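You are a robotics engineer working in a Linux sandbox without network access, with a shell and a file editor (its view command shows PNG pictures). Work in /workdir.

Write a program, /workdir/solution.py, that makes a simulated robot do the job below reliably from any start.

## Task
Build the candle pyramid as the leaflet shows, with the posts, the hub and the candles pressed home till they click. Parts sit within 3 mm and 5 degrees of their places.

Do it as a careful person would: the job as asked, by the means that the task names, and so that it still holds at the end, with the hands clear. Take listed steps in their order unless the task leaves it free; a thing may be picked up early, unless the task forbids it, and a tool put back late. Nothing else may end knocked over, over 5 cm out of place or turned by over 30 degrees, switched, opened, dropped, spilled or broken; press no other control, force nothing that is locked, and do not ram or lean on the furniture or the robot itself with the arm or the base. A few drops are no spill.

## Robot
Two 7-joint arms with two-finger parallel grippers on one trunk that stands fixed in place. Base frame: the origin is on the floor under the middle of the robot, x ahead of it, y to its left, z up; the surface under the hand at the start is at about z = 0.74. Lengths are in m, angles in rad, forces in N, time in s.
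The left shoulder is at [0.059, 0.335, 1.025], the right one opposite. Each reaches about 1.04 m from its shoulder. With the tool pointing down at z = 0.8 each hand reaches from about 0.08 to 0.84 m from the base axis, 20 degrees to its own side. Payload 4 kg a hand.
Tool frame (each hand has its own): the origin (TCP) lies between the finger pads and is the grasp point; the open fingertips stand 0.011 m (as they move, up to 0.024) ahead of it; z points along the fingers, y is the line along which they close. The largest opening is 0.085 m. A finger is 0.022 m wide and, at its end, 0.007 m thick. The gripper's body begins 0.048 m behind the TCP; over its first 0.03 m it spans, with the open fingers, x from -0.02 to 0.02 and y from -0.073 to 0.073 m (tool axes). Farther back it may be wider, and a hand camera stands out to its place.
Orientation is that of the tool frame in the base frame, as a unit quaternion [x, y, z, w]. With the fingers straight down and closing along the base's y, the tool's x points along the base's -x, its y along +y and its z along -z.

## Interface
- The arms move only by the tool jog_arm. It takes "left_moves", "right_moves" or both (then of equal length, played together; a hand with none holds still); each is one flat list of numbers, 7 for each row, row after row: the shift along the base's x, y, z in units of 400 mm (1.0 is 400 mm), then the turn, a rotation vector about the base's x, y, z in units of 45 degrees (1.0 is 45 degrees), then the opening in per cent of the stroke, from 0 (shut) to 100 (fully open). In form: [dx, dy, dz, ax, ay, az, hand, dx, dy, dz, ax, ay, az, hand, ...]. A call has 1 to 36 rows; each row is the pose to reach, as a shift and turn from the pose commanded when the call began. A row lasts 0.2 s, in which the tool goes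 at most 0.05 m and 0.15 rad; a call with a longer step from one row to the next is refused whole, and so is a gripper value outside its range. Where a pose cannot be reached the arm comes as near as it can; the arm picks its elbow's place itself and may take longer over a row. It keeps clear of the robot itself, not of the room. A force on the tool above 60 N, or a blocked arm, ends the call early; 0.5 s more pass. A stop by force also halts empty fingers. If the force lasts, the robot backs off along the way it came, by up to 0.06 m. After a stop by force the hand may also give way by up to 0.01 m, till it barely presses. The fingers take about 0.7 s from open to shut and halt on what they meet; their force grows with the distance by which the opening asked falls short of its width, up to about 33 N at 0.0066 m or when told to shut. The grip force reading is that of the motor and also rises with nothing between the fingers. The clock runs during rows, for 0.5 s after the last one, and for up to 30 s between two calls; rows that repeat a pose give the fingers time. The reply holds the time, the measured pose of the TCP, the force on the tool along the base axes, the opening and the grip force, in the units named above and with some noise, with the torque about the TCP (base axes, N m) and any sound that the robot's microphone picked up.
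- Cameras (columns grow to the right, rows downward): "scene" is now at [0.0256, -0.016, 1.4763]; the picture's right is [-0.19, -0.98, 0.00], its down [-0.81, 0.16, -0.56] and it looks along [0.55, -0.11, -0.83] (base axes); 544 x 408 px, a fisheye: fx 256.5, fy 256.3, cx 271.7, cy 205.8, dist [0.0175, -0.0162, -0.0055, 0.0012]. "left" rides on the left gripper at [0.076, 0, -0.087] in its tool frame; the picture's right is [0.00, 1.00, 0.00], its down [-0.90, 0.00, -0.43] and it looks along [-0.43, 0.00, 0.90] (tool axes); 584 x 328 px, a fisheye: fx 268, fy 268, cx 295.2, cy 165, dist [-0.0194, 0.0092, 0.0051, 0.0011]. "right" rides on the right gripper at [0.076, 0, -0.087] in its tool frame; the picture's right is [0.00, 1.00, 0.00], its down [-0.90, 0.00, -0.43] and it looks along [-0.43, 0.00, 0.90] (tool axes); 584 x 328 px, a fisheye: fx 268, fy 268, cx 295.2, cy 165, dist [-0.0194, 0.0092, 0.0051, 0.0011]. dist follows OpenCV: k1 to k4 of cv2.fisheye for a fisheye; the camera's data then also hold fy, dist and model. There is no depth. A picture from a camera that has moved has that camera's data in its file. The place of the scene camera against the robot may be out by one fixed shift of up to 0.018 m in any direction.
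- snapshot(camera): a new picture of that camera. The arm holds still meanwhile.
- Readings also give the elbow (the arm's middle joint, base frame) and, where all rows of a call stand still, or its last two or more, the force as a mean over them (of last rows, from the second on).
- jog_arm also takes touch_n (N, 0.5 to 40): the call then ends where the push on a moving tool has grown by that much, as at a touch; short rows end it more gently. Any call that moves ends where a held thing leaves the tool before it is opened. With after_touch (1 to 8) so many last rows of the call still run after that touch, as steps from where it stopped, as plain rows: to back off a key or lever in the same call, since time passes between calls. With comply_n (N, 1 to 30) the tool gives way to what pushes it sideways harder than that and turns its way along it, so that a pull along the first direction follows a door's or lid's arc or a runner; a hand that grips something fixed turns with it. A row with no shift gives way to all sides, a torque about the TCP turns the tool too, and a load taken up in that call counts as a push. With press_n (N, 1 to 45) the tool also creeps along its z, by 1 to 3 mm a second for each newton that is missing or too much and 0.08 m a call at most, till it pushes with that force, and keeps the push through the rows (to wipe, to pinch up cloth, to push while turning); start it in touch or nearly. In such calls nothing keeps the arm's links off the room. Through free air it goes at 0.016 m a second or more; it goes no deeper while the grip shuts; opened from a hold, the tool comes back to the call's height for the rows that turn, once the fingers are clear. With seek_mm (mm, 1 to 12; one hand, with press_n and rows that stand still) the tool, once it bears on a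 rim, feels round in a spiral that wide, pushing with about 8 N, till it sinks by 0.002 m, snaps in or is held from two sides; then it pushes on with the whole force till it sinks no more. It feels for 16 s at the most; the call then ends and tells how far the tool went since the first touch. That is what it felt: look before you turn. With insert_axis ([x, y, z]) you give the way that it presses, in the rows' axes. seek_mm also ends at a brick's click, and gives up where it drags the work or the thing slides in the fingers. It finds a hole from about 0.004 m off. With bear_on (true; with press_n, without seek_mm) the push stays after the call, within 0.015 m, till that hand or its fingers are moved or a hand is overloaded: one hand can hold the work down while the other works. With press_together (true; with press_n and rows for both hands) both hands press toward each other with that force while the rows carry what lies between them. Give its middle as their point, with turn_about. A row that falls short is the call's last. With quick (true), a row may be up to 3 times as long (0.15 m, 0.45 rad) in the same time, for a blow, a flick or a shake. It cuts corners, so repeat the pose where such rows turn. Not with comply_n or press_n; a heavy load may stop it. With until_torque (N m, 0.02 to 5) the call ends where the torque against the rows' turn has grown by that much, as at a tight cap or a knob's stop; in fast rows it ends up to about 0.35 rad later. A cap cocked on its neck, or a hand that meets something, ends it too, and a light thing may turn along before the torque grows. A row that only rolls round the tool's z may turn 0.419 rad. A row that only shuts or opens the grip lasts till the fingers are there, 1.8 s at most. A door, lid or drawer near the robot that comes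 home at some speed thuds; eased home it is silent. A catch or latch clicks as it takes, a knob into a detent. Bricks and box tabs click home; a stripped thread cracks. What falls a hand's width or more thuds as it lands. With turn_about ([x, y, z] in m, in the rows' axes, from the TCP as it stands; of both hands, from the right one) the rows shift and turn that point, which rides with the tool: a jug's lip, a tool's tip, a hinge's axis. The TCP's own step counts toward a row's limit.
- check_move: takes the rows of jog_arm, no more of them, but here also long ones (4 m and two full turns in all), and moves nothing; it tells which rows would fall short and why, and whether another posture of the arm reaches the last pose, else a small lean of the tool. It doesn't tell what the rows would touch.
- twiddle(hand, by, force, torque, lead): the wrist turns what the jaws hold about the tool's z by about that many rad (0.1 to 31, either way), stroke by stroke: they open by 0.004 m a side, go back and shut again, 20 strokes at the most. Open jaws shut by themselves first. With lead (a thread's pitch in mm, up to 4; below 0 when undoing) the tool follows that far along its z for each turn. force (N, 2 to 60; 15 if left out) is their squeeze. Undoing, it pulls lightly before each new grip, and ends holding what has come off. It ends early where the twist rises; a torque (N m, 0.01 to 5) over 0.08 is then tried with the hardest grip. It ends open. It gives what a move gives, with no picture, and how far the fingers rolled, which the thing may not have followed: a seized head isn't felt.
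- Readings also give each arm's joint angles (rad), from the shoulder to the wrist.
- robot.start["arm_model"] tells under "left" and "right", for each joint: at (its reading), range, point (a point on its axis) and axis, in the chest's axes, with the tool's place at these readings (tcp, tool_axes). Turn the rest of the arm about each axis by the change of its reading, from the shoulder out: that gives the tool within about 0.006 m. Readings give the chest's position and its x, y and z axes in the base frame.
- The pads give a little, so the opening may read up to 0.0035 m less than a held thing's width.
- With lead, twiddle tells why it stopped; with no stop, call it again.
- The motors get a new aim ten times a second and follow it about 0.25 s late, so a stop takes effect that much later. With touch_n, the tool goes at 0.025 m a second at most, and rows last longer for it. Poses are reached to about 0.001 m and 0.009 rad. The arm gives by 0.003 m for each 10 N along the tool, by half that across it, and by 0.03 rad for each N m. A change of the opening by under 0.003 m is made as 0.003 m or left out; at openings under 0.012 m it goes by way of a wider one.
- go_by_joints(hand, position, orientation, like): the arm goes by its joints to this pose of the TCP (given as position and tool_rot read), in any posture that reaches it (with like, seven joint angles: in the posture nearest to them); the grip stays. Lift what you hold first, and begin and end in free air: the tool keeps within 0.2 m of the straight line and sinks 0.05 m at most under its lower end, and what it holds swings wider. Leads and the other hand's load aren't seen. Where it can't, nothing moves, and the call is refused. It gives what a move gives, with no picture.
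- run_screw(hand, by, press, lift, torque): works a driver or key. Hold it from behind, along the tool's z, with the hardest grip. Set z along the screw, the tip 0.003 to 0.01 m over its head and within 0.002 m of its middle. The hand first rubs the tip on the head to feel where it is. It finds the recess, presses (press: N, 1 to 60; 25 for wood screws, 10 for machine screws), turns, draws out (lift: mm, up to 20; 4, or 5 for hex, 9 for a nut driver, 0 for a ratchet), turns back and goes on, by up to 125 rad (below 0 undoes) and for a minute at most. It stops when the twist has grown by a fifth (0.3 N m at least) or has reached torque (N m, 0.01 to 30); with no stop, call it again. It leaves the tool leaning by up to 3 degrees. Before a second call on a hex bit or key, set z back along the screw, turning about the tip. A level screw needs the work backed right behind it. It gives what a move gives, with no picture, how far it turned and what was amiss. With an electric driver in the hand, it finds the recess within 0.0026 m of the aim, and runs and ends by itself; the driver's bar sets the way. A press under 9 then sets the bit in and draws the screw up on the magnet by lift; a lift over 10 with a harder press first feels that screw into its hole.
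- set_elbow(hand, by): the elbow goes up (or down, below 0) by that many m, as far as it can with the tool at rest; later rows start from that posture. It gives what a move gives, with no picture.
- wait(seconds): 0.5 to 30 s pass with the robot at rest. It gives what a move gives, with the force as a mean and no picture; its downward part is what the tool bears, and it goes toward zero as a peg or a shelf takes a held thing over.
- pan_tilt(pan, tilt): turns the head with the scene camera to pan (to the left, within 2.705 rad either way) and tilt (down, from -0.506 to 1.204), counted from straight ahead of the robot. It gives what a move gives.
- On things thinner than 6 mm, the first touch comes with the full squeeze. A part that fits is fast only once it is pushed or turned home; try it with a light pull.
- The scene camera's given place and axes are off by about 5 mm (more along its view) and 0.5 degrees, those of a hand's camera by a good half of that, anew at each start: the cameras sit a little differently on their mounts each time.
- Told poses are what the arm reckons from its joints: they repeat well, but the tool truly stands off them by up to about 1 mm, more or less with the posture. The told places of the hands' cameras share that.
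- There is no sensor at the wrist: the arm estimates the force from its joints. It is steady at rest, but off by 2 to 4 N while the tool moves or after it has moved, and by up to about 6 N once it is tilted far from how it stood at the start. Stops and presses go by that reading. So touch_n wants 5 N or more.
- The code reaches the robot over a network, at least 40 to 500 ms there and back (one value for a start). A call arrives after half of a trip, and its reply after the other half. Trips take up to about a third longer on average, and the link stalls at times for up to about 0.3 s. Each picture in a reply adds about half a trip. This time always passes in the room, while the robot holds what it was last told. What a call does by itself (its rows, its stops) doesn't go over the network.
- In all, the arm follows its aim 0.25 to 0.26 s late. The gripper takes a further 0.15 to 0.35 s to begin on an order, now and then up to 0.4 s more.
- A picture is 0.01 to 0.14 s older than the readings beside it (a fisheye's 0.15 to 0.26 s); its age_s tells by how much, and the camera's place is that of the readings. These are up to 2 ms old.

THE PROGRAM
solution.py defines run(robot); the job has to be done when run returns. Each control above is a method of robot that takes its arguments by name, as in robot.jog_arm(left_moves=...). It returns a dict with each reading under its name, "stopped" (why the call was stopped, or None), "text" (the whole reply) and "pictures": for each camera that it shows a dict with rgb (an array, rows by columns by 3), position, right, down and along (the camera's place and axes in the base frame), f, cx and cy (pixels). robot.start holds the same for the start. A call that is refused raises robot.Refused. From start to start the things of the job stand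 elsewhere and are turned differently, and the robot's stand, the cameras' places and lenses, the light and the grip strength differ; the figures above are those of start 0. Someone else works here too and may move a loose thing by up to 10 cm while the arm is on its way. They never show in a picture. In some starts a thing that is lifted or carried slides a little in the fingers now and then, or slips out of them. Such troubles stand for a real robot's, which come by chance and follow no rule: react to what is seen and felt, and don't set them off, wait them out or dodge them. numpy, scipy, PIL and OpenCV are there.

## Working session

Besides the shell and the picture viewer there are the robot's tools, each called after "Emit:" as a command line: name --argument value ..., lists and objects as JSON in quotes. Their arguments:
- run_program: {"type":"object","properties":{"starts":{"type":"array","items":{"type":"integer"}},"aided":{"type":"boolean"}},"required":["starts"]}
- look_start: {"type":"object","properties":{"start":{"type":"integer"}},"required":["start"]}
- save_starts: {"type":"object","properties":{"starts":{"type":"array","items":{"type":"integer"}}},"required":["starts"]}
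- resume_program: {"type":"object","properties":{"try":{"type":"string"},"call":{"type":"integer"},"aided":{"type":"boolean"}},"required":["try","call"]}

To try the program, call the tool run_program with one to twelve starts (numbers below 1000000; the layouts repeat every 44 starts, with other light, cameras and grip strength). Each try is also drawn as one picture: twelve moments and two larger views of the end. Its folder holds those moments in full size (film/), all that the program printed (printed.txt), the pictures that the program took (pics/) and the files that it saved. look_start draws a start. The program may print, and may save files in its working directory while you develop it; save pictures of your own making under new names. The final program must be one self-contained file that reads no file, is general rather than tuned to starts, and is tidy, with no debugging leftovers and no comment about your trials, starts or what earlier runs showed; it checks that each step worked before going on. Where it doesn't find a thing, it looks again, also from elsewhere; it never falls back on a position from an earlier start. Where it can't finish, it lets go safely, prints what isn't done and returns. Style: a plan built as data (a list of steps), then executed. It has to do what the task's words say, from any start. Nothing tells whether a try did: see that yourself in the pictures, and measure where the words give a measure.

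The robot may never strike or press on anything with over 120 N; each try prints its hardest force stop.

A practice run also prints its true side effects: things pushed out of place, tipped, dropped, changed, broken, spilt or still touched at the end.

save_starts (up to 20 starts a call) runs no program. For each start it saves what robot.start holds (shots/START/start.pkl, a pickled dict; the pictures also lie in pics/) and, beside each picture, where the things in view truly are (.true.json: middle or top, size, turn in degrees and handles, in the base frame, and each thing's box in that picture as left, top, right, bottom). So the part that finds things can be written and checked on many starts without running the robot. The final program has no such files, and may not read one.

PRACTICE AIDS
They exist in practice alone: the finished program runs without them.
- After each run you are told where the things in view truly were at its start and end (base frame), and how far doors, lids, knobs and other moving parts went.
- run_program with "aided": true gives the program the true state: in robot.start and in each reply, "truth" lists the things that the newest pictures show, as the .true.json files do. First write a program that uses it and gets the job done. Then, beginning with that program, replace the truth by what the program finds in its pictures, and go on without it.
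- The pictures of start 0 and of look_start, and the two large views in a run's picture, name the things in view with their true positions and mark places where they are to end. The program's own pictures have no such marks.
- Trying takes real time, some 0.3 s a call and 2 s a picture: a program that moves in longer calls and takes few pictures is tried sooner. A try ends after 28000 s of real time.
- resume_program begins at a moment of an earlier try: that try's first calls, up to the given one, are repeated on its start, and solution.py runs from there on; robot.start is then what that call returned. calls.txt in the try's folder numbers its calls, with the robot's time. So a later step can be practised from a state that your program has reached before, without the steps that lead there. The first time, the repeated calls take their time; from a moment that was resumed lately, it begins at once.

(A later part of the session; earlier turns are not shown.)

View /workdir/v/a.png

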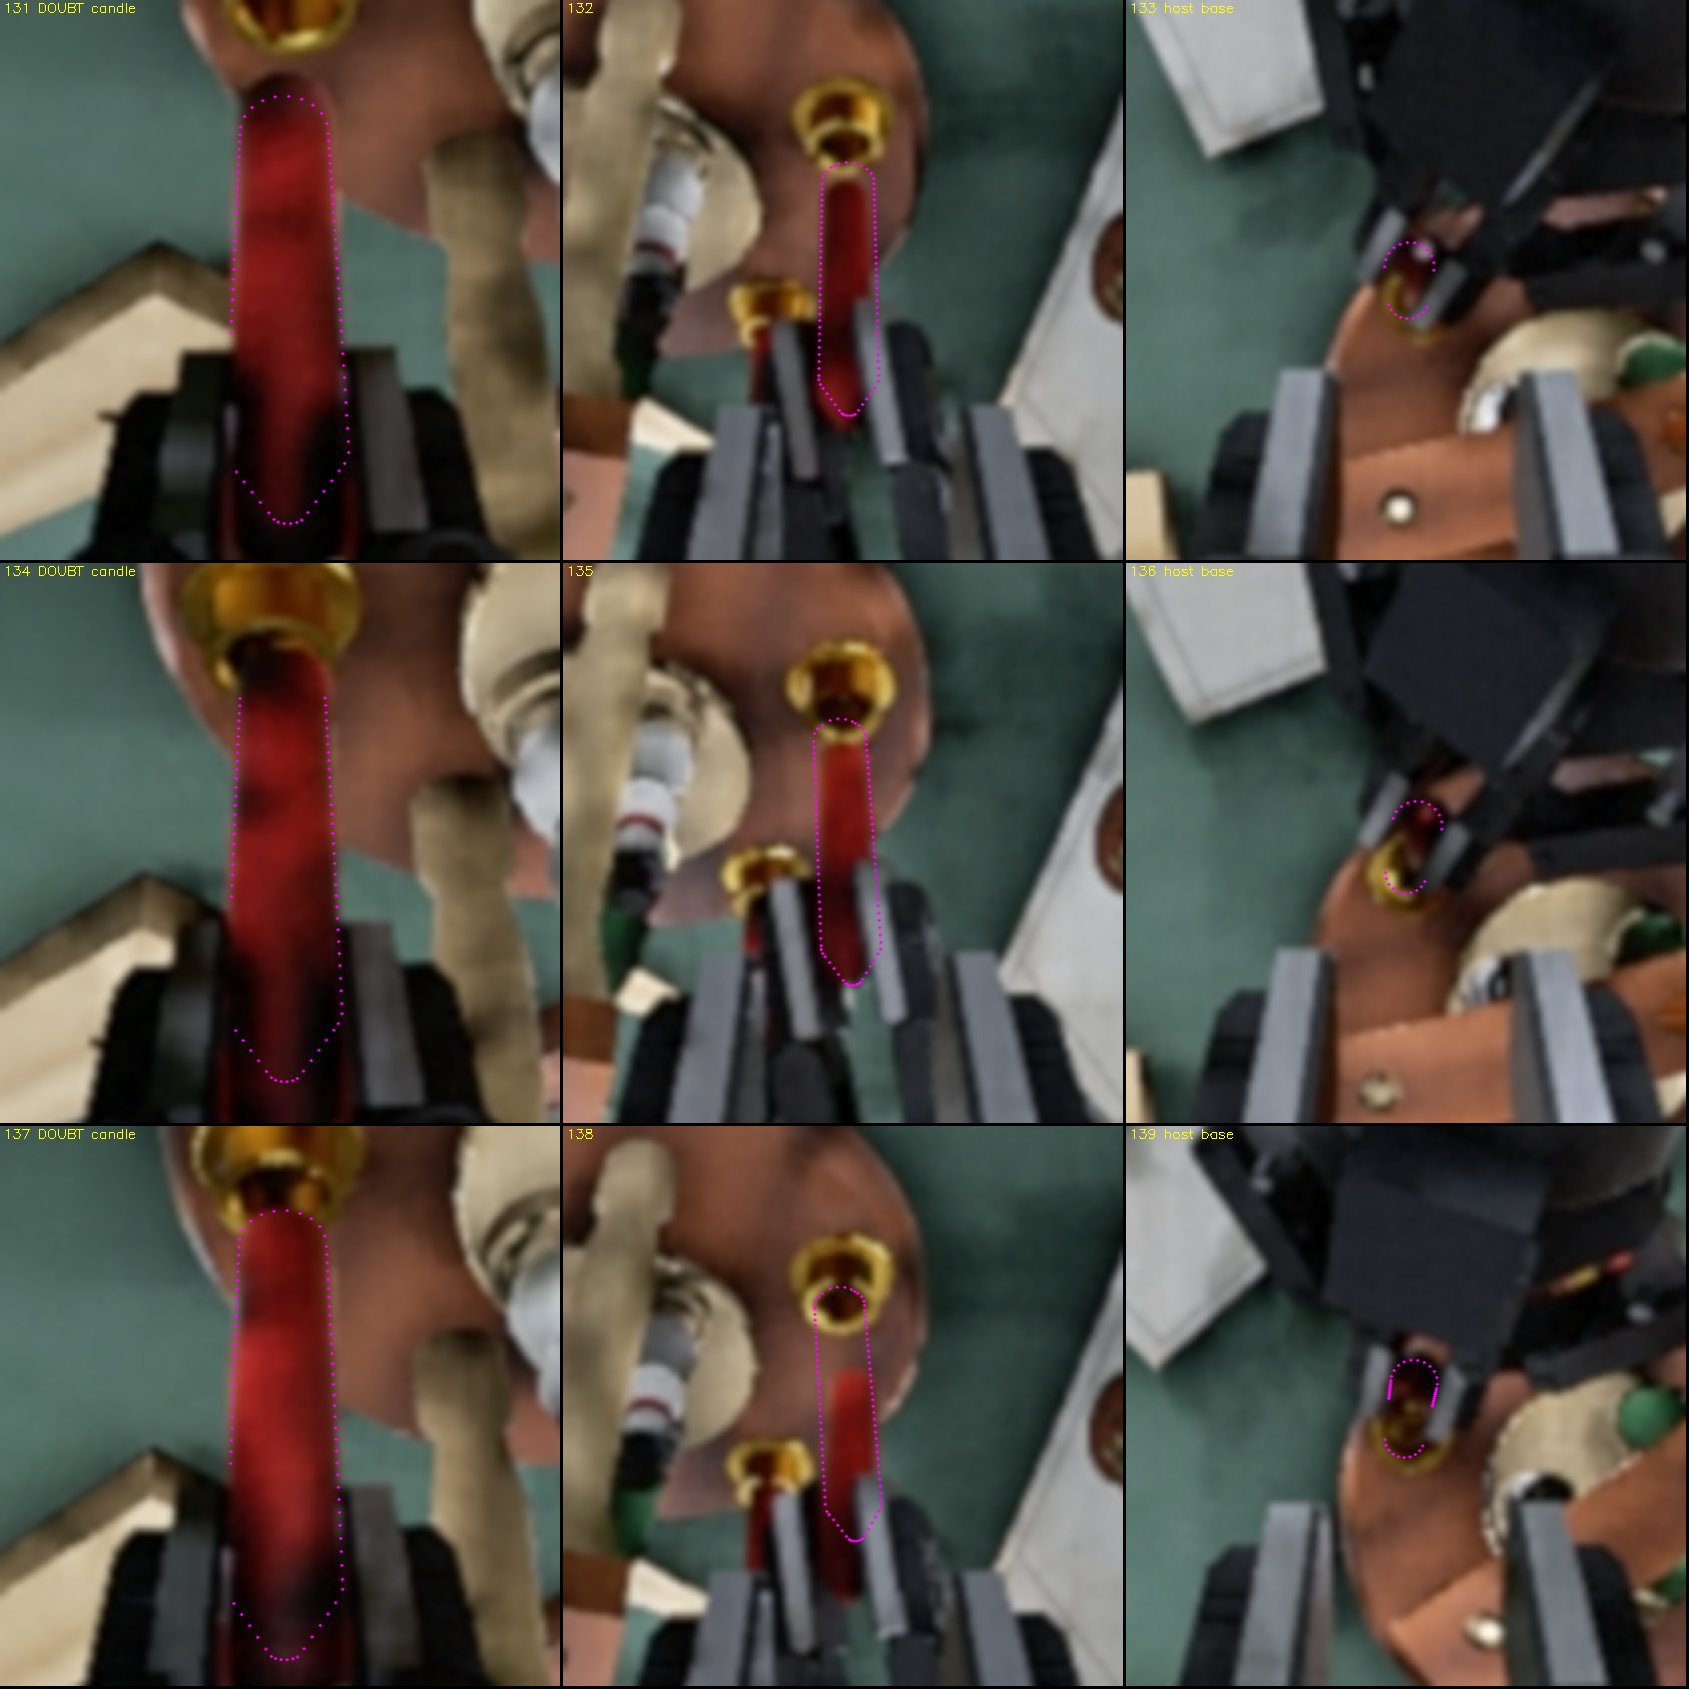

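```bash
cd /workdir/dev; wc -l src/*.py; cat build.py; cat src/80_work.py
```

```text
   113 src/10_frames.py
    40 src/15_dev.py
   158 src/20_shapes.py
   100 src/25_parts.py
    41 src/26_kinds.py
    36 src/27_gripper.py
    57 src/29_colours.py
    52 src/30_view.py
   170 src/40_fit.py
   164 src/50_hand.py
    96 src/60_room.py
   215 src/65_find.py
   219 src/70_scene.py
   313 src/75_grips.py
   469 src/80_work.py
   207 src/90_plan.py
  2450 total
import glob,sys,re
fs=sorted(glob.glob('/workdir/dev/src/*.py'))
s=''.join(open(f).read() for f in fs)
if len(sys.argv)>1 and sys.argv[1]=='final':
    s=''.join(l for l in s.splitlines(True) if not l.rstrip().endswith('#DEV'))
elif len(sys.argv)>1: s+=''.join(open(f).read() for f in sys.argv[1:])
s=s.rstrip('\n')+'\n'
compile(s,'solution.py','exec'); open('/workdir/solution.py','w').write(s); print(s.count('\n'),'lines')
# ---------------------------------------------------------------- handling

HOVER = 20 * MM         # a part waits this far over the mouth of its seat
# How far a thing that is in place may be off: sideways, in height (both mm), in tilt and in heading (degrees).
FOOTING = {"base": (1.5, 0.2, 0.05, 1), "spindle": (0.5, 0.5, 0.15, 5), "hub": (1.5, 1, 0.7, 8),
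           "post": (0.5, 0.3, 0.5, 0.1)}
ROCKING = (0.5, 0.5, 1.5, 5)
# The parts that turn, and the angle after which they look the same.
ROTORS = {"spindle": 120 * DEG, "hub": 60 * DEG}
BEAM_PLAY = 3.5 * DEG       # the base lags so far behind a hand that turns it by the beam
SPINDLE_LEAN = 3.3 * DEG    # till the beam holds it
ROD_SHOULDER = 39 * MM      # where the beam, so far over its seat, comes to the thick part of the spindle's rod


def spiral(count, radius):
    """Level offsets that cover a disc evenly, from its middle outward."""
    numbers = np.arange(1, count + 1)
    return list(level(polar(radius * np.sqrt(numbers / count), 2.4 * numbers), 0))


def close_on(scene, move):
    """Goes in from the stand-off and shuts the fingers on the part."""
    hand, goal = move.hand, move.part.pose @ move.grasp
    hand.glide(backed(goal, 0.04))
    hand.play(line(hand.pose, goal, 0.005) + [goal] * 2, touch_n=9)
    if gap(hand.pose, goal)[0] < 4 * MM:
        hand.set_grip(0)
        note("closed", move.part.name, hand.opening * 1000, "of", move.width * 1000)  #DEV
        if max(move.width - 4 * MM, 0.5 * MM) < hand.opening < move.width + 1.5 * MM:
            return
    let_go(scene, hand, move.opening)
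    raise Trouble(f"the fingers missed the {move.part.name}")


def let_go(scene, hand, opening):
    """Opens the fingers and draws them back."""
    if hand.load:
        hand.load.ride_on(None)
    hand.load = None
    hand.set_grip(opening)
    room = scene.room(hand)
    ways = [backed(hand.pose, 0.04), backed(hand.pose, 0.025), shifted(hand.pose, UP * 0.04)]
    away = max(ways, key=lambda pose: min(room.leeway(hand, pose), 3 * MM) - (not hand.reaches(pose)))
    hand.play(line(hand.pose, away, 0.015) + [away] * 2)


def take(scene, move):
    """Picks a part up, after a last look whether it is still there."""
    hand, part, before = move.hand, move.part, move.part.pose
    scene.use(hand)
    hand.grip = move.opening
    scene.travel(hand, backed(before @ move.grasp))
    fit({part: freedom(frame(part.middle), 0.5, 0.2, 0.2, 0.5)}, [hand.look()], scene.bodies, (5, 3, 2))
    report("pre", part, before); dev_truth(part)  #DEV
    if part.seen > 20 and (part.support < 0.5 or gap(before, part.pose)[0] > 3 * MM):
        raise Trouble(f"the {part.name} is not where it was")
    close_on(scene, move)
    error = inverse(hand.pose) @ part.pose @ move.grasp
    part.ride_on(hand)
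    part.local = frame(error[:3, 3] * (1, 0, 1), turn_between(np.eye(4), error) * (0, 1, 0)) @ inverse(move.grasp)
    hand.load = part
    hand.glide(shifted(hand.pose, UP * LIFT), 0.01)


def fit_load(scene, hand, views, play, changes=((0, 0),)):
    """Fits what a hand holds, which can slide and swing between the pads; changes are such starts (mm, degrees)."""
    part, pads = hand.load, hand.pose @ frame(UP * 0.016)
    deviations = np.array([play * MM, 0.4 * MM, play * MM, 0.4 * DEG, 1.3 * play * DEG, 0.5 * DEG])
    poses = [shifted(pads @ spin(swing * DEG, 1) @ inverse(pads) @ part.pose, -UP * slide * MM) for slide, swing in changes]
    best_of(part, poses, lambda: fit({part: (pads, deviations)}, views, scene.bodies, (4 * play, 3, 2)))


def look_at_load(scene, hand, doubtful=False):
    """A view past what a hand holds, which is measured in it.

    The hand's own camera hardly tells a slide from a swing, so where the part
    may have moved in the fingers the other hand looks at it too.
    """
    view, part = hand.look(), hand.load
    before = part.pose  #DEV
    fit_load(scene, hand, [view], 1.5)
    report("held", part, before)  #DEV
    steady = copy.copy(part)
    fit_load(scene, hand, [view], 1.5, product((0, 4, 9), (0, 6, -6, 14, -14)))
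    doubtful |= part.merit > steady.merit + 0.12 or steady.support < 0.45
    if doubtful: report("DOUBT", part, steady.pose)  #DEV
    vars(part).update(vars(steady))
    if doubtful:
        with suppress(Trouble):
            views = scene.pictures(scene.other(hand), part, 2, 0.22, earlier=[view])
            fit_load(scene, hand, views, 3, product((0, 7, 14), (0, 8, -8, 16, -16, 28, -28)))
            fit_load(scene, hand, [view], 0.8)
            report("SECOND", part, steady.pose)  #DEV
        scene.use(hand)
    dev_truth(part)  #DEV
    view.carried.append(Body("load", part.shape, part.pose))
    return view


def is_loose(scene, body):
    """Whether this is the spindle while no beam holds it."""
    return body.name == "spindle" and not any(beam.carrier for beam in scene.named("beam"))


def remeasure(scene, bodies, views, reaches=(10, 5, 3, 2)):
    """Fits things that are in place."""
    before = [body.pose for body in bodies]  #DEV
    freedoms = {body: freedom(body.pose, *(ROCKING if is_loose(scene, body) else FOOTING[body.name])) for body in bodies}
    fit(freedoms, views, scene.without(views[0].hand.load), reaches)
    if "best_of" not in [f.function for f in __import__("inspect").stack(0)]: [report("host", body, pose) for body, pose in zip(bodies, before)]  #DEV


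def riders_turn(scene, rotor, riders, views):
    """How far a rotor has turned, going by the parts on it."""
    found = []
    for angle in sorted(wrap(ROUND), key=abs):
        ghosts = [Body(rider.name, rider.shape, swung(rotor, angle) @ rider.pose) for rider in riders]
        fit({ghost: freedom(rotor.pose, 1, 1, 0.5, 5) for ghost in ghosts}, views, scene.without(*riders), (10, 5, 3, 2))
        turns = [wrap(turn_between(rider.pose, ghost.pose)[2] - angle) for rider, ghost in zip(riders, ghosts)
                 if ghost.seen > 30 and ghost.merit > 0.85]
        found.append((len(turns), angle + np.median(turns or [0])))
        if turns and len(turns) == sum(ghost.seen > 30 for ghost in ghosts):
            break
    if len(found) > 1: note("RIDERS", rotor.name, len(riders), [(n, round(a / DEG)) for n, a in found if n])  #DEV
    return max(found, key=lambda option: option[0])[1]


def track(scene, rotor, views):
    """Measures a rotor, which may have turned, or rocked to another side."""
    before, period = rotor.pose, ROTORS[rotor.name]
    riders = [body for body in scene.bodies if body.carrier is rotor and body.name not in ROTORS]
    refit = partial(remeasure, scene, [rotor], views)
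    if is_loose(scene, rotor):
        upright = placed(spin(heading(before)), before[:3, 3])
        best_of(rotor, [before] + [upright @ frame(rotvec=(*polar(SPINDLE_LEAN, way), 0)) for way in ROUND[::3]], refit)
    angles = [riders_turn(scene, rotor, riders, views)] if riders else np.arange(-period / 2, period / 2, 10 * DEG)
    best_of(rotor, [rotor.pose @ spin(angle) for angle in angles], refit)
    report("track", rotor, before)  #DEV


def turn(scene, move, rotor, angle):
    """Turns the base, or the spindle together with the hub."""
    hand = move.hand
    scene.use(hand)
    hand.grip = move.opening
    scene.travel(hand, backed(move.part.pose @ move.grasp))
    remeasure(scene, [rotor], [hand.look()], (5, 3, 2))
    close_on(scene, move)
    start = move.part.pose @ move.grasp
    try:
        hand.follow([swung(rotor, part) @ start for part in np.linspace(0, angle, int(abs(angle) / 0.06) + 2)])
    finally:
        turned = turn_between(start, hand.pose)[2]
        axle = scene.base if rotor is scene.base else scene.named("spindle")[0]
        axle.pose = axle.pose @ spin(turned)
        scene.base_turn += turned * (rotor is scene.base)
        let_go(scene, hand, move.opening)
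    if rotor is scene.base:
        before = heading(rotor.pose)
        review(scene)
        scene.base_turn += wrap(heading(rotor.pose) - before)
    else:
        track(scene, rotor, scene.pictures(hand, rotor, 2))


def lay_down(scene, move):
    """Lays what a hand holds on the mat, or back where it came from."""
    hand, part = move.hand, move.part
    scene.travel(hand, shifted(move.goal @ inverse(part.local), UP * LIFT))
    look_at_load(scene, hand, was_righted(move))
    end = shifted(move.goal @ inverse(part.local), -UP * MM)
    hand.glide(shifted(end, UP * 8 * MM), 0.01)
    hand.play(line(hand.pose, end, 0.002) + [end] * 2, touch_n=6)
    let_go(scene, hand, move.width + RELEASE)
    part.lost = True


def was_righted(move):
    """Whether a move stands up a round part that had fallen; the slanting grip for that is a loose one."""
    return move.part.name in WAISTS and lean(move.origin) > lean(move.goal) + 15 * DEG


def give_up(scene, move):
    """Frees a hand of its load after a mishap."""
    hand, part = move.hand, move.part
    with suppress(Trouble):
        hand.set_grip(0)
        if hand.opening > move.width / 2:
            lay_down(scene, move._replace(goal=move.origin))
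    if hand.load:
        hand.set_grip(0)
        if hand.opening > move.width / 2:
            hand.play(line(hand.pose, shifted(hand.pose, -UP * 0.25), 0.008), touch_n=6)
        part.pose = shifted(part.pose, UP * (TABLE_Z - part.points()[:, 2].min()))
        let_go(scene, hand, move.opening)
        scene.seek(part, hand, *WIDE_LOOK)


def press_down(hand, forces, depth):
    """Pushes harder and harder till it clicks or till depth() shows that the fingers slide."""
    clicks = hand.clicks
    for force in forces:
        hand.play([hand.pose] * 5, press_n=force, insert_axis=[0, 0, -1])
        note("press", force, depth() * 1000, hand.clicks - clicks)  #DEV
        if hand.clicks > clicks or depth() < -4 * MM:
            break
    hand.play([hand.pose] * 5, press_n=3, insert_axis=[0, 0, -1])


def feel_down(scene, hand, touch, depth):
    """Comes down with shut fingers to a pose or up to a depth under it.  Tells whether they met something."""
    scene.use(hand)
    hand.set_grip(0)
    scene.travel(hand, shifted(touch, UP * HOVER))
    below = shifted(touch, -UP * depth)
    return bool(hand.play(line(hand.pose, below, 0.002) + [below] * 2, touch_n=6)["stopped"])


def press_on_top(scene, part):
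    """Presses a part home with the tips of the shut fingers."""
    room = Room(scene.without(part), TABLE_Z)
    top = carry(part.pose, UP * part.shape.skin[:, 2].max())
    tips = [(abs(pitch) / 5, placed(tool_down(yaw, pitch * DEG), top) @ frame((0, -3 * MM, -TIP_CLOSED)))
            for yaw, pitch in product(ROUND, (0, 6, -6, 12, -12, 20))]
    options = [(cost + hand.effort(pose, shifted(pose, UP * HOVER)), (hand, pose))
               for hand in scene.hands for cost, pose in tips]
    best = cheapest(options, lambda option: room.crowding(option[1], 0))[1]
    if best is None:
        raise Trouble(f"no hand gets at the top of the {part.name}")
    hand, touch = best
    clicks = hand.clicks
    touched = feel_down(scene, hand, touch, 5 * MM)
    if touched and hand.clicks == clicks:
        press_down(hand, (20, 28, 36, 45), lambda: hand.pose[2, 3] - touch[2, 3] + 2 * MM)
    part.clicked = hand.clicks > clicks or (touched and abs(hand.pose[2, 3] - touch[2, 3]) < 4 * MM)
    hand.play(line(hand.pose, shifted(touch, UP * HOVER), 0.015))
    if not part.clicked:
        part.lost = True
        raise Trouble(f"the {part.name} did not click")


def drag(scene, part):
    """Draws a part that no grip fits toward the open, under the tips of the shut fingers."""
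    best = best_drag(scene, part)
    part.lost = True
    if best is None:
        raise Trouble(f"no hand gets at the {part.name}")
    hand, touch, stroke = best
    note("DRAG", part.name, hand.side, show(touch), stroke * 1000)  #DEV
    scene.dragged.append(touch[:3, 3])
    if feel_down(scene, hand, touch, (12 if part.name == "vane" else 6) * MM):
        end = shifted(hand.pose, stroke)
        hand.play([hand.pose] * 3 + line(hand.pose, end, 0.002) + [end] * 2, press_n=4, insert_axis=[0, 0, -1])
        part.pose = shifted(part.pose, stroke / 2)
    hand.glide(shifted(hand.pose, UP * LIFT), 0.008)


def sits_on(pose, seat, name):
    """Whether a part at a pose sits in a seat; one that is still to be pressed home stands a little proud."""
    distance, angle = gap(pose, seat)
    if HOLDS[name].spins is ROUND or name == "beam":
        angle = lean(inverse(seat) @ pose)
    return distance < 4.5 * MM and angle < 7 * DEG


def is_seated(scene, part, views):
    """Whether the views show a part where it is meant to be, or do not show that place."""
    seen = Body(part.name, part.shape, part.pose)
    fit({seen: freedom(part.pose, 2, 3, 3, 3)}, views, scene.without(part), (8, 5, 3, 2))
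    report("CHECK", seen, part.pose); dev_truth(part)  #DEV
    return seen.seen < 30 or (seen.merit > 0.75 and sits_on(seen.pose, part.pose, part.name))


def looks_seated(scene, hand, part):
    """Looks from near by whether a part sits where it should."""
    views = scene.pictures(hand, part, 2)
    for rotor in (part.carrier, part):
        if rotor.name in ROTORS:
            track(scene, rotor, views)
    return is_seated(scene, part, views)


def unseat(scene, part):
    """A part is not in its seat after all; nor then is what rides on it."""
    for body in [part] + [body for body in scene.bodies if body.rides_on(part)]:
        body.ride_on(None)
        body.lost, body.slack = True, TUMBLED


def view_pyramid(scene):
    """Views of the pyramid from all round; it is sought if it has been moved."""
    base = scene.base
    for radius in (0.15, 0.3, None):
        hand, before = scene.nearer(base), heading(base.pose)
        views = scene.pictures(hand, base, 4, 0.28, base.middle + UP * 0.08)
        poses = [base.pose @ spin(angle * DEG) for angle in sorted(range(-24, 25, 6), key=abs)]
        best_of(base, poses, partial(remeasure, scene, [base], views))
        note("base", show(base.pose), base.support)  #DEV
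        if base.support > (0.5 if radius == 0.15 else 0.3):
            return views
        if radius:
            scene.seek(base, hand, 0.35, radius)
            base.pose = base.pose @ spin(np.pi * (abs(wrap(heading(base.pose) - before)) > np.pi / 2))
    raise Trouble("the base is not to be seen")


def review(scene):
    """Measures the pyramid anew and finds the parts that have left their seats."""
    views = view_pyramid(scene)
    for part in [part for name in HOLDS for part in scene.named(name)]:
        if part.carrier and part.name in ROTORS:
            track(scene, part, views)
        if part.carrier and not (is_seated(scene, part, views) or any(looks_seated(scene, h, part) for h in scene.hands)):
            note("UNSEATED", part.name)  #DEV
            unseat(scene, part)


class Fitting:
    """Brings the part that a hand holds into its seat."""

    def __init__(self, scene, step, move):
        self.scene, self.step, self.move = scene, step, move
        self.hand, self.part, self.host = move.hand, move.part, scene.named(step.host)[0]
        self.local = inverse(self.host.pose) @ move.goal
        self.guides = [self.host]
        self.nudge = NO_OFFSET      # how far beside the seat the part is tried

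    def seat(self):
        return self.host.pose @ self.local

    def over(self, height):
        """The part's pose on its way in, so high over its seat."""
        return shifted(self.seat() @ frame(UP * height), self.nudge)

    def tool(self, height):
        return self.over(height) @ inverse(self.part.local)

    def height(self):
        return (inverse(self.seat()) @ self.part.pose)[2, 3]

    def reconsider(self):
        """Picks seat and heading anew if the part now sits so in the fingers that the hand has no room."""
        hand, hover, room = self.hand, self.step.entry + HOVER, Room(self.scene.without(self.part), TABLE_Z)
        distance, angle = gap(self.part.local, inverse(self.move.grasp))
        if distance < 3 * MM and angle < 3 * DEG:
            return
        for goals in ([self.seat()], goals_of(self.scene, self.step)):
            poses = [goal @ inverse(self.part.local) for goal in goals]
            pose = best_setting(room, hand, poses, self.move.width, hover)[1]
            if pose is not None:
                self.local = inverse(self.host.pose) @ pose @ self.part.local
                return self.scene.travel(hand, self.tool(hover))
        raise Trouble(f"the {self.part.name} has slid too far in the fingers")

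    def aim(self, doubtful):
        """Measures the seat and the part anew and ends just over the mouth."""
        scene, hand, entry = self.scene, self.hand, self.step.entry
        room, views = scene.room(hand), []
        high = self.tool(entry + HOVER)
        sides = [high @ frame((0, side * self.step.aside, 0)) for side in (1, -1) if self.step.aside]
        for pose in [pose for pose in sides if hand.can_follow([pose]) and room.leeway(hand, pose) > 8 * MM] or [high]:
            hand.glide(pose)
            views.append(look_at_load(scene, hand, doubtful and not views))
        remeasure(scene, self.guides, views)
        if self.host.support < 0.3 and self.host.seen > 30:
            raise Trouble(f"the {self.host.name} is not where it was")
        self.reconsider()
        hand.glide(self.tool(entry + HOVER))
        hand.glide(self.tool(entry + 7 * MM))
        remeasure(scene, self.guides, views + [look_at_load(scene, hand)], (5, 3, 2))

    def way(self, start, end, step):
        """Tool poses from one height over the seat to another."""
        return [self.tool(height) for height in np.linspace(start, end, min(int(abs(end - start) / step) + 1, 36))]

    def lower(self, height):
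        """Goes down from a height till the part touches."""
        hand = self.hand
        for _ in range(2):
            hand.glide(self.tool(height))
        hand.play(self.way(height, -7 * MM, 2 * MM), touch_n=6)
        note("TOUCH", self.part.name, tuple((self.nudge[:2] * 1000).round(1).tolist()), diff(self.seat(), self.part.pose))  #DEV
        if hand.opening < self.move.width / 2:
            raise Trouble(f"the {self.part.name} has left the fingers")

    def insert(self):
        """Tries the seat, and then places around it, till the part goes in."""
        entry = self.step.entry
        for attempt, nudge in enumerate([NO_OFFSET] * 3 + spiral(4, 1.5 * MM) + spiral(8, 3.5 * MM)[1:]):
            self.nudge = nudge
            self.aim(doubtful=attempt == 2 or (attempt == 0 and was_righted(self.move)))
            self.lower(entry + 4 * MM)
            if self.height() < min(max(entry / 2, entry - 6 * MM), 10 * MM):
                return
            self.hand.follow(self.way(self.height() + 2 * MM, entry + HOVER, 4 * MM))
        raise Trouble(f"the {self.part.name} does not go into its seat")

    def run(self):
        scene, hand, part = self.scene, self.hand, self.part
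        scene.travel(hand, self.tool(self.step.entry + HOVER))
        clicks = hand.clicks
        self.insert()
        if self.step.clicks and hand.clicks == clicks:
            press_down(hand, (12, 17, 22, 27), self.height)
        part.pose = self.seat()
        let_go(scene, hand, self.move.width + RELEASE)
        part.clicked = hand.clicks > clicks
        part.ride_on(self.host)
        self.check()

    def check(self):
        scene, part = self.scene, self.part
        if not any(looks_seated(scene, self.hand, part) for _ in range(2)) or part.clicked != self.step.clicks:
            note("UNSEATED", part.name)  #DEV
            unseat(scene, part)


class Threading(Fitting):
    """The beam goes over the tip of the leaning spindle, draws it upright, and then goes onto the posts."""

    def __init__(self, scene, step, move):
        super().__init__(scene, step, move)
        self.spindle, self.posts = scene.named("spindle")[0], scene.named("post")
        self.guides += [self.spindle] + self.posts
        self.sockets = [post.local for post in self.posts]
        self.beside = NO_OFFSET     # how far beside the rod the beam is tried

    def seat(self):
        one, other = (carry(post.pose, UP * 0.155) for post in self.posts)
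        pose = super().seat()
        along = np.arctan2(other[1] - one[1], other[0] - one[0])
        return placed(spin(wrap(along - heading(pose), np.pi)) @ pose, (*(one + other)[:2] / 2, pose[2, 3]))

    def over(self, height):
        pose = super().over(height)
        rod = carry(self.spindle.pose, UP * min(pose[2, 3] + 6 * MM - self.spindle.pose[2, 3], 0.2))
        aside = (rod - self.seat()[:3, 3]) * (1, 1, 0) + self.beside
        return shifted(pose, aside * np.interp(height, (22 * MM, 34 * MM), (0, 1)))

    def forget_posts(self):
        """The posts stand fast, so what was measured of them holds for one attempt only."""
        for post, socket in zip(self.posts, self.sockets):
            post.local = socket

    def aim(self, doubtful):
        self.forget_posts()
        super().aim(doubtful)

    def insert(self):
        try:
            super().insert()
        finally:
            self.forget_posts()

    def lower(self, height):
        """Where the beam catches on the shoulder of the rod, it is lifted a little and tried close by."""
        for beside in [NO_OFFSET] + spiral(14, 2.3 * MM)[1:] + [NO_OFFSET]:
            self.beside = beside
            super().lower(height)
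            height = self.height() + 4 * MM
            if abs(self.height() - ROD_SHOULDER) > 4.5 * MM:
                break
            self.hand.glide(self.tool(height))

    def check(self):
        self.spindle.pose = placed(spin(heading(self.spindle.pose)), self.spindle.pose[:3, 3])
        super().check()
```

```bash
cd /workdir/dev; cat src/90_plan.py
```

```text
# ---------------------------------------------------------------- the plan

# A part goes into one of the seats on its host.  From entry above the seat it is in the way in; the hand looks
# from aside where the part hides the seat.
Step = namedtuple("Step", "part host seats entry aside clicks fitting")


def step(part, host, places, z, entry, aside=0, clicks=False, fitting=Fitting):
    seats = [frame(np.append(place, z) * MM) @ spin(np.arctan2(place[1], place[0])) for place in places]
    return Step(part, host, seats, entry * MM, aside * MM, clicks, fitting)


CENTRE = [(0, 0)]
PLAN = [
    step("spindle", "base", CENTRE, 8, entry=16),
    *[step(figure, "spindle", RING_SEATS, STAGE_TOP, entry=7) for figure in ("tree", "tree", "snowman")],
    *[step("post", "base", POST_SEATS, 11, entry=13, clicks=True)] * 2,
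    step("beam", "base", CENTRE, 159, entry=53, aside=35, fitting=Threading),
    *[step("candle", "base", CUP_SEATS, 25.5, entry=12.5, clicks=True)] * 4,
    step("hub", "spindle", CENTRE, 190.5, entry=13, aside=55, clicks=True),
    *[step("vane", "hub", polar(VANE_RADIUS, np.arange(6) * 60 * DEG), HUB_TOP, entry=14, aside=25)] * 6,
]


def open_steps(scene):
    """The steps of the plan that are not done."""
    seated = Counter(body.name for body in scene.bodies if body.carrier)
    return [step for i, step in enumerate(PLAN) if sum(s.part == step.part for s in PLAN[:i]) >= seated[step.part]]


def goals_of(scene, step):
    """The poses in which a step's part may end."""
    host = scene.named(step.host)[0]
    taken = [body.pose[:3, 3] for body in scene.bodies if body.carrier is host]
    seats = [host.pose @ seat for seat in step.seats]
    return [seat @ spin(angle) for seat in seats if all(norm(seat[:3, 3] - place) > 8 * MM for place in taken)
            for angle in HOLDS[step.part].spins]


def direct_move(scene, step, parts):
    return best_move(scene, parts, HOLDS[step.part], goals_of(scene, step), step.entry + HOVER)


def turn_toward(scene, rotor, angle):
    """Turns a rotor by an angle, or by as much of it as one hand can.  Tells whether any hand could."""
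    for part in (angle, angle * 2 / 3, angle / 2, angle / 3):
        if move := best_turn(scene, rotor, part):
            note("TURN", move.cost, move.part.name, move.hand.side, part / DEG, "of", angle / DEG)  #DEV
            turn(scene, move, rotor, part)
            return True
    return False


def turn_base_back(scene):
    """Turns the base toward the heading that it had.  Tells whether there was anything to do."""
    angle = scene.base_turn + np.sign(scene.base_turn) * BEAM_PLAY
    return abs(scene.base_turn) > 10 * DEG and turn_toward(scene, scene.base, -angle)


def helpful_turns(scene, step, parts, cost):
    """The angles by which the host is worth turning to make a step easier, the best first."""
    host, options = scene.named(step.host)[0], []
    bother = 1.5 if host.name in ROTORS else 4
    if len(step.seats) == 1 or step.part == "post" or cost < bother + 3.5:
        return []
    pose = host.pose
    for angle in np.array([-120, -90, -60, -30, 30, 60, 90, 120]) * DEG:
        host.pose = pose @ spin(angle)
        move = direct_move(scene, step, parts)
        if move and move.cost + bother + 0.5 * abs(angle) < cost:
            options.append((move.cost + 0.5 * abs(angle), angle))
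    host.pose = pose
    return [angle for _, angle in sorted(options)]


def fitting_grips(scene, step):
    """The hands and grips that get a step's part into a seat that stands still."""
    if step.host in ROTORS and len(step.seats) > 1:
        return None
    room, goals, hover = Room(scene.bodies, TABLE_Z), goals_of(scene, step), step.entry + HOVER
    return [(hand, grip) for hand, grip in product(scene.hands, HOLDS[step.part].grips)
            if np.isfinite(best_setting(room, hand, [goal @ grip.end for goal in goals], grip.width, hover)[0])]


def transfer(scene, move, deliver):
    """Takes a part and delivers it, if the hand has had a close look at it; else it takes that look."""
    part = move.part
    if move.hand not in part.witnesses:
        return scene.examine(part, move.hand)
    try:
        take(scene, move)
        deliver()
    except Trouble:
        part.lost = part.carrier in (None, move.hand)
        scene.letdowns.update([(move.hand, id(move.grip)), (move.hand, part)])
        if move.hand.load:
            give_up(scene, move)
        raise


def detour(scene, parts, wanted=None):
    """Lays one of the parts down where and how it is easier to take."""
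    move = best_detour(scene, parts, wanted)
    if move is None:
        part = parts[0]
        return drag(scene, part) if part.witnesses else scene.examine(part, scene.nearer(part))
    note("DETOUR", move.cost, move.hand.side, move.width * 1000, show(move.part.pose), show(move.goal))  #DEV
    transfer(scene, move, lambda: lay_down(scene, move))


def make_room(scene, cleared):
    """Moves a vane that the finished pyramid would keep the hands from.  Tells whether there is none."""
    for vane in scene.named("vane"):
        if vane not in cleared and norm(vane.pose[:2, 3] - scene.base.pose[:2, 3]) < SWEEP + 0.12:
            if not vane.witnesses:
                scene.examine(vane, scene.nearer(vane))
                return False
            if taking_cost(foreseen(scene), vane) > taking_cost(scene, vane) + 7:
                detour(scene, [vane])
                cleared += [vane] * vane.lost
                return False
            cleared.append(vane)
    return True


def advance(scene, step):
    """Does the next thing that a step needs."""
    host = scene.named(step.host)[0]
    parts = [part for part in scene.named(step.part) if part.carrier is None]
    if not parts:
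        scene.search()
        if all(part.carrier for part in scene.named(step.part)):
            raise Trouble(f"no {step.part} is to be seen")
        return
    if step.part == "hub" and turn_base_back(scene):
        return
    for part, goal in product(parts, goals_of(scene, step)):
        if sits_on(part.pose, goal, part.name):
            if step.clicks and not part.clicked:
                press_on_top(scene, part)
            note("SITS", part.name, diff(goal, part.pose))  #DEV
            return part.ride_on(host)
    move = direct_move(scene, step, parts)
    note("PLAN", step.part, *([move.cost, move.hand.side, show(move.part.pose @ move.grasp), show(move.goal @ move.grasp), move.opening * 1000] if move else []))  #DEV
    if any(turn_toward(scene, host, angle) for angle in helpful_turns(scene, step, parts, move.cost if move else np.inf)):
        return
    if move:
        transfer(scene, move, step.fitting(scene, step, move).run)
    else:
        detour(scene, parts, fitting_grips(scene, step))


def persist(scene, action):
    """Repeats an action till it tells that it is done; after each mishap things are looked at again."""
    mishaps, shaken = 0, False
    for _ in range(30):
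        try:
            if shaken:
                shaken = False
                review(scene)
            while lost := [body for body in scene.bodies if body.lost]:
                scene.examine(lost[0], scene.nearer(lost[0]))
            if action():
                return
        except Trouble as trouble:
            print("Mishap:", trouble)
            note("TROUBLE", trouble)  #DEV
            mishaps, shaken = mishaps + 1, True
            if mishaps > 9:
                raise
    raise Trouble("it does not get on")


def next_step(scene, left):
    """Works on the first open step.  Tells whether fewer than so many are left."""
    if len(open_steps(scene)) >= left:
        advance(scene, open_steps(scene)[0])
    return len(open_steps(scene)) < left


def build(scene):
    scene.discover()
    with suppress(Trouble):
        persist(scene, partial(make_room, scene, []))
    for _ in range(3):
        for _ in PLAN:
            if left := len(open_steps(scene)):
                persist(scene, lambda: next_step(scene, left))
        persist(scene, lambda: review(scene) or True)
        dev_final()  #DEV
        if not open_steps(scene):
            return


def run(robot):
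    scene = Scene(robot)
    try:
        build(scene)
    except Trouble as trouble:
        print("Stopped:", trouble)
    finally:
        dev_save()  #DEV
        for hand in scene.hands:
            with suppress(Trouble):
                scene.park(hand)
        if open_steps(scene):
            print("Not in place:", ", ".join(step.part for step in open_steps(scene)))
```

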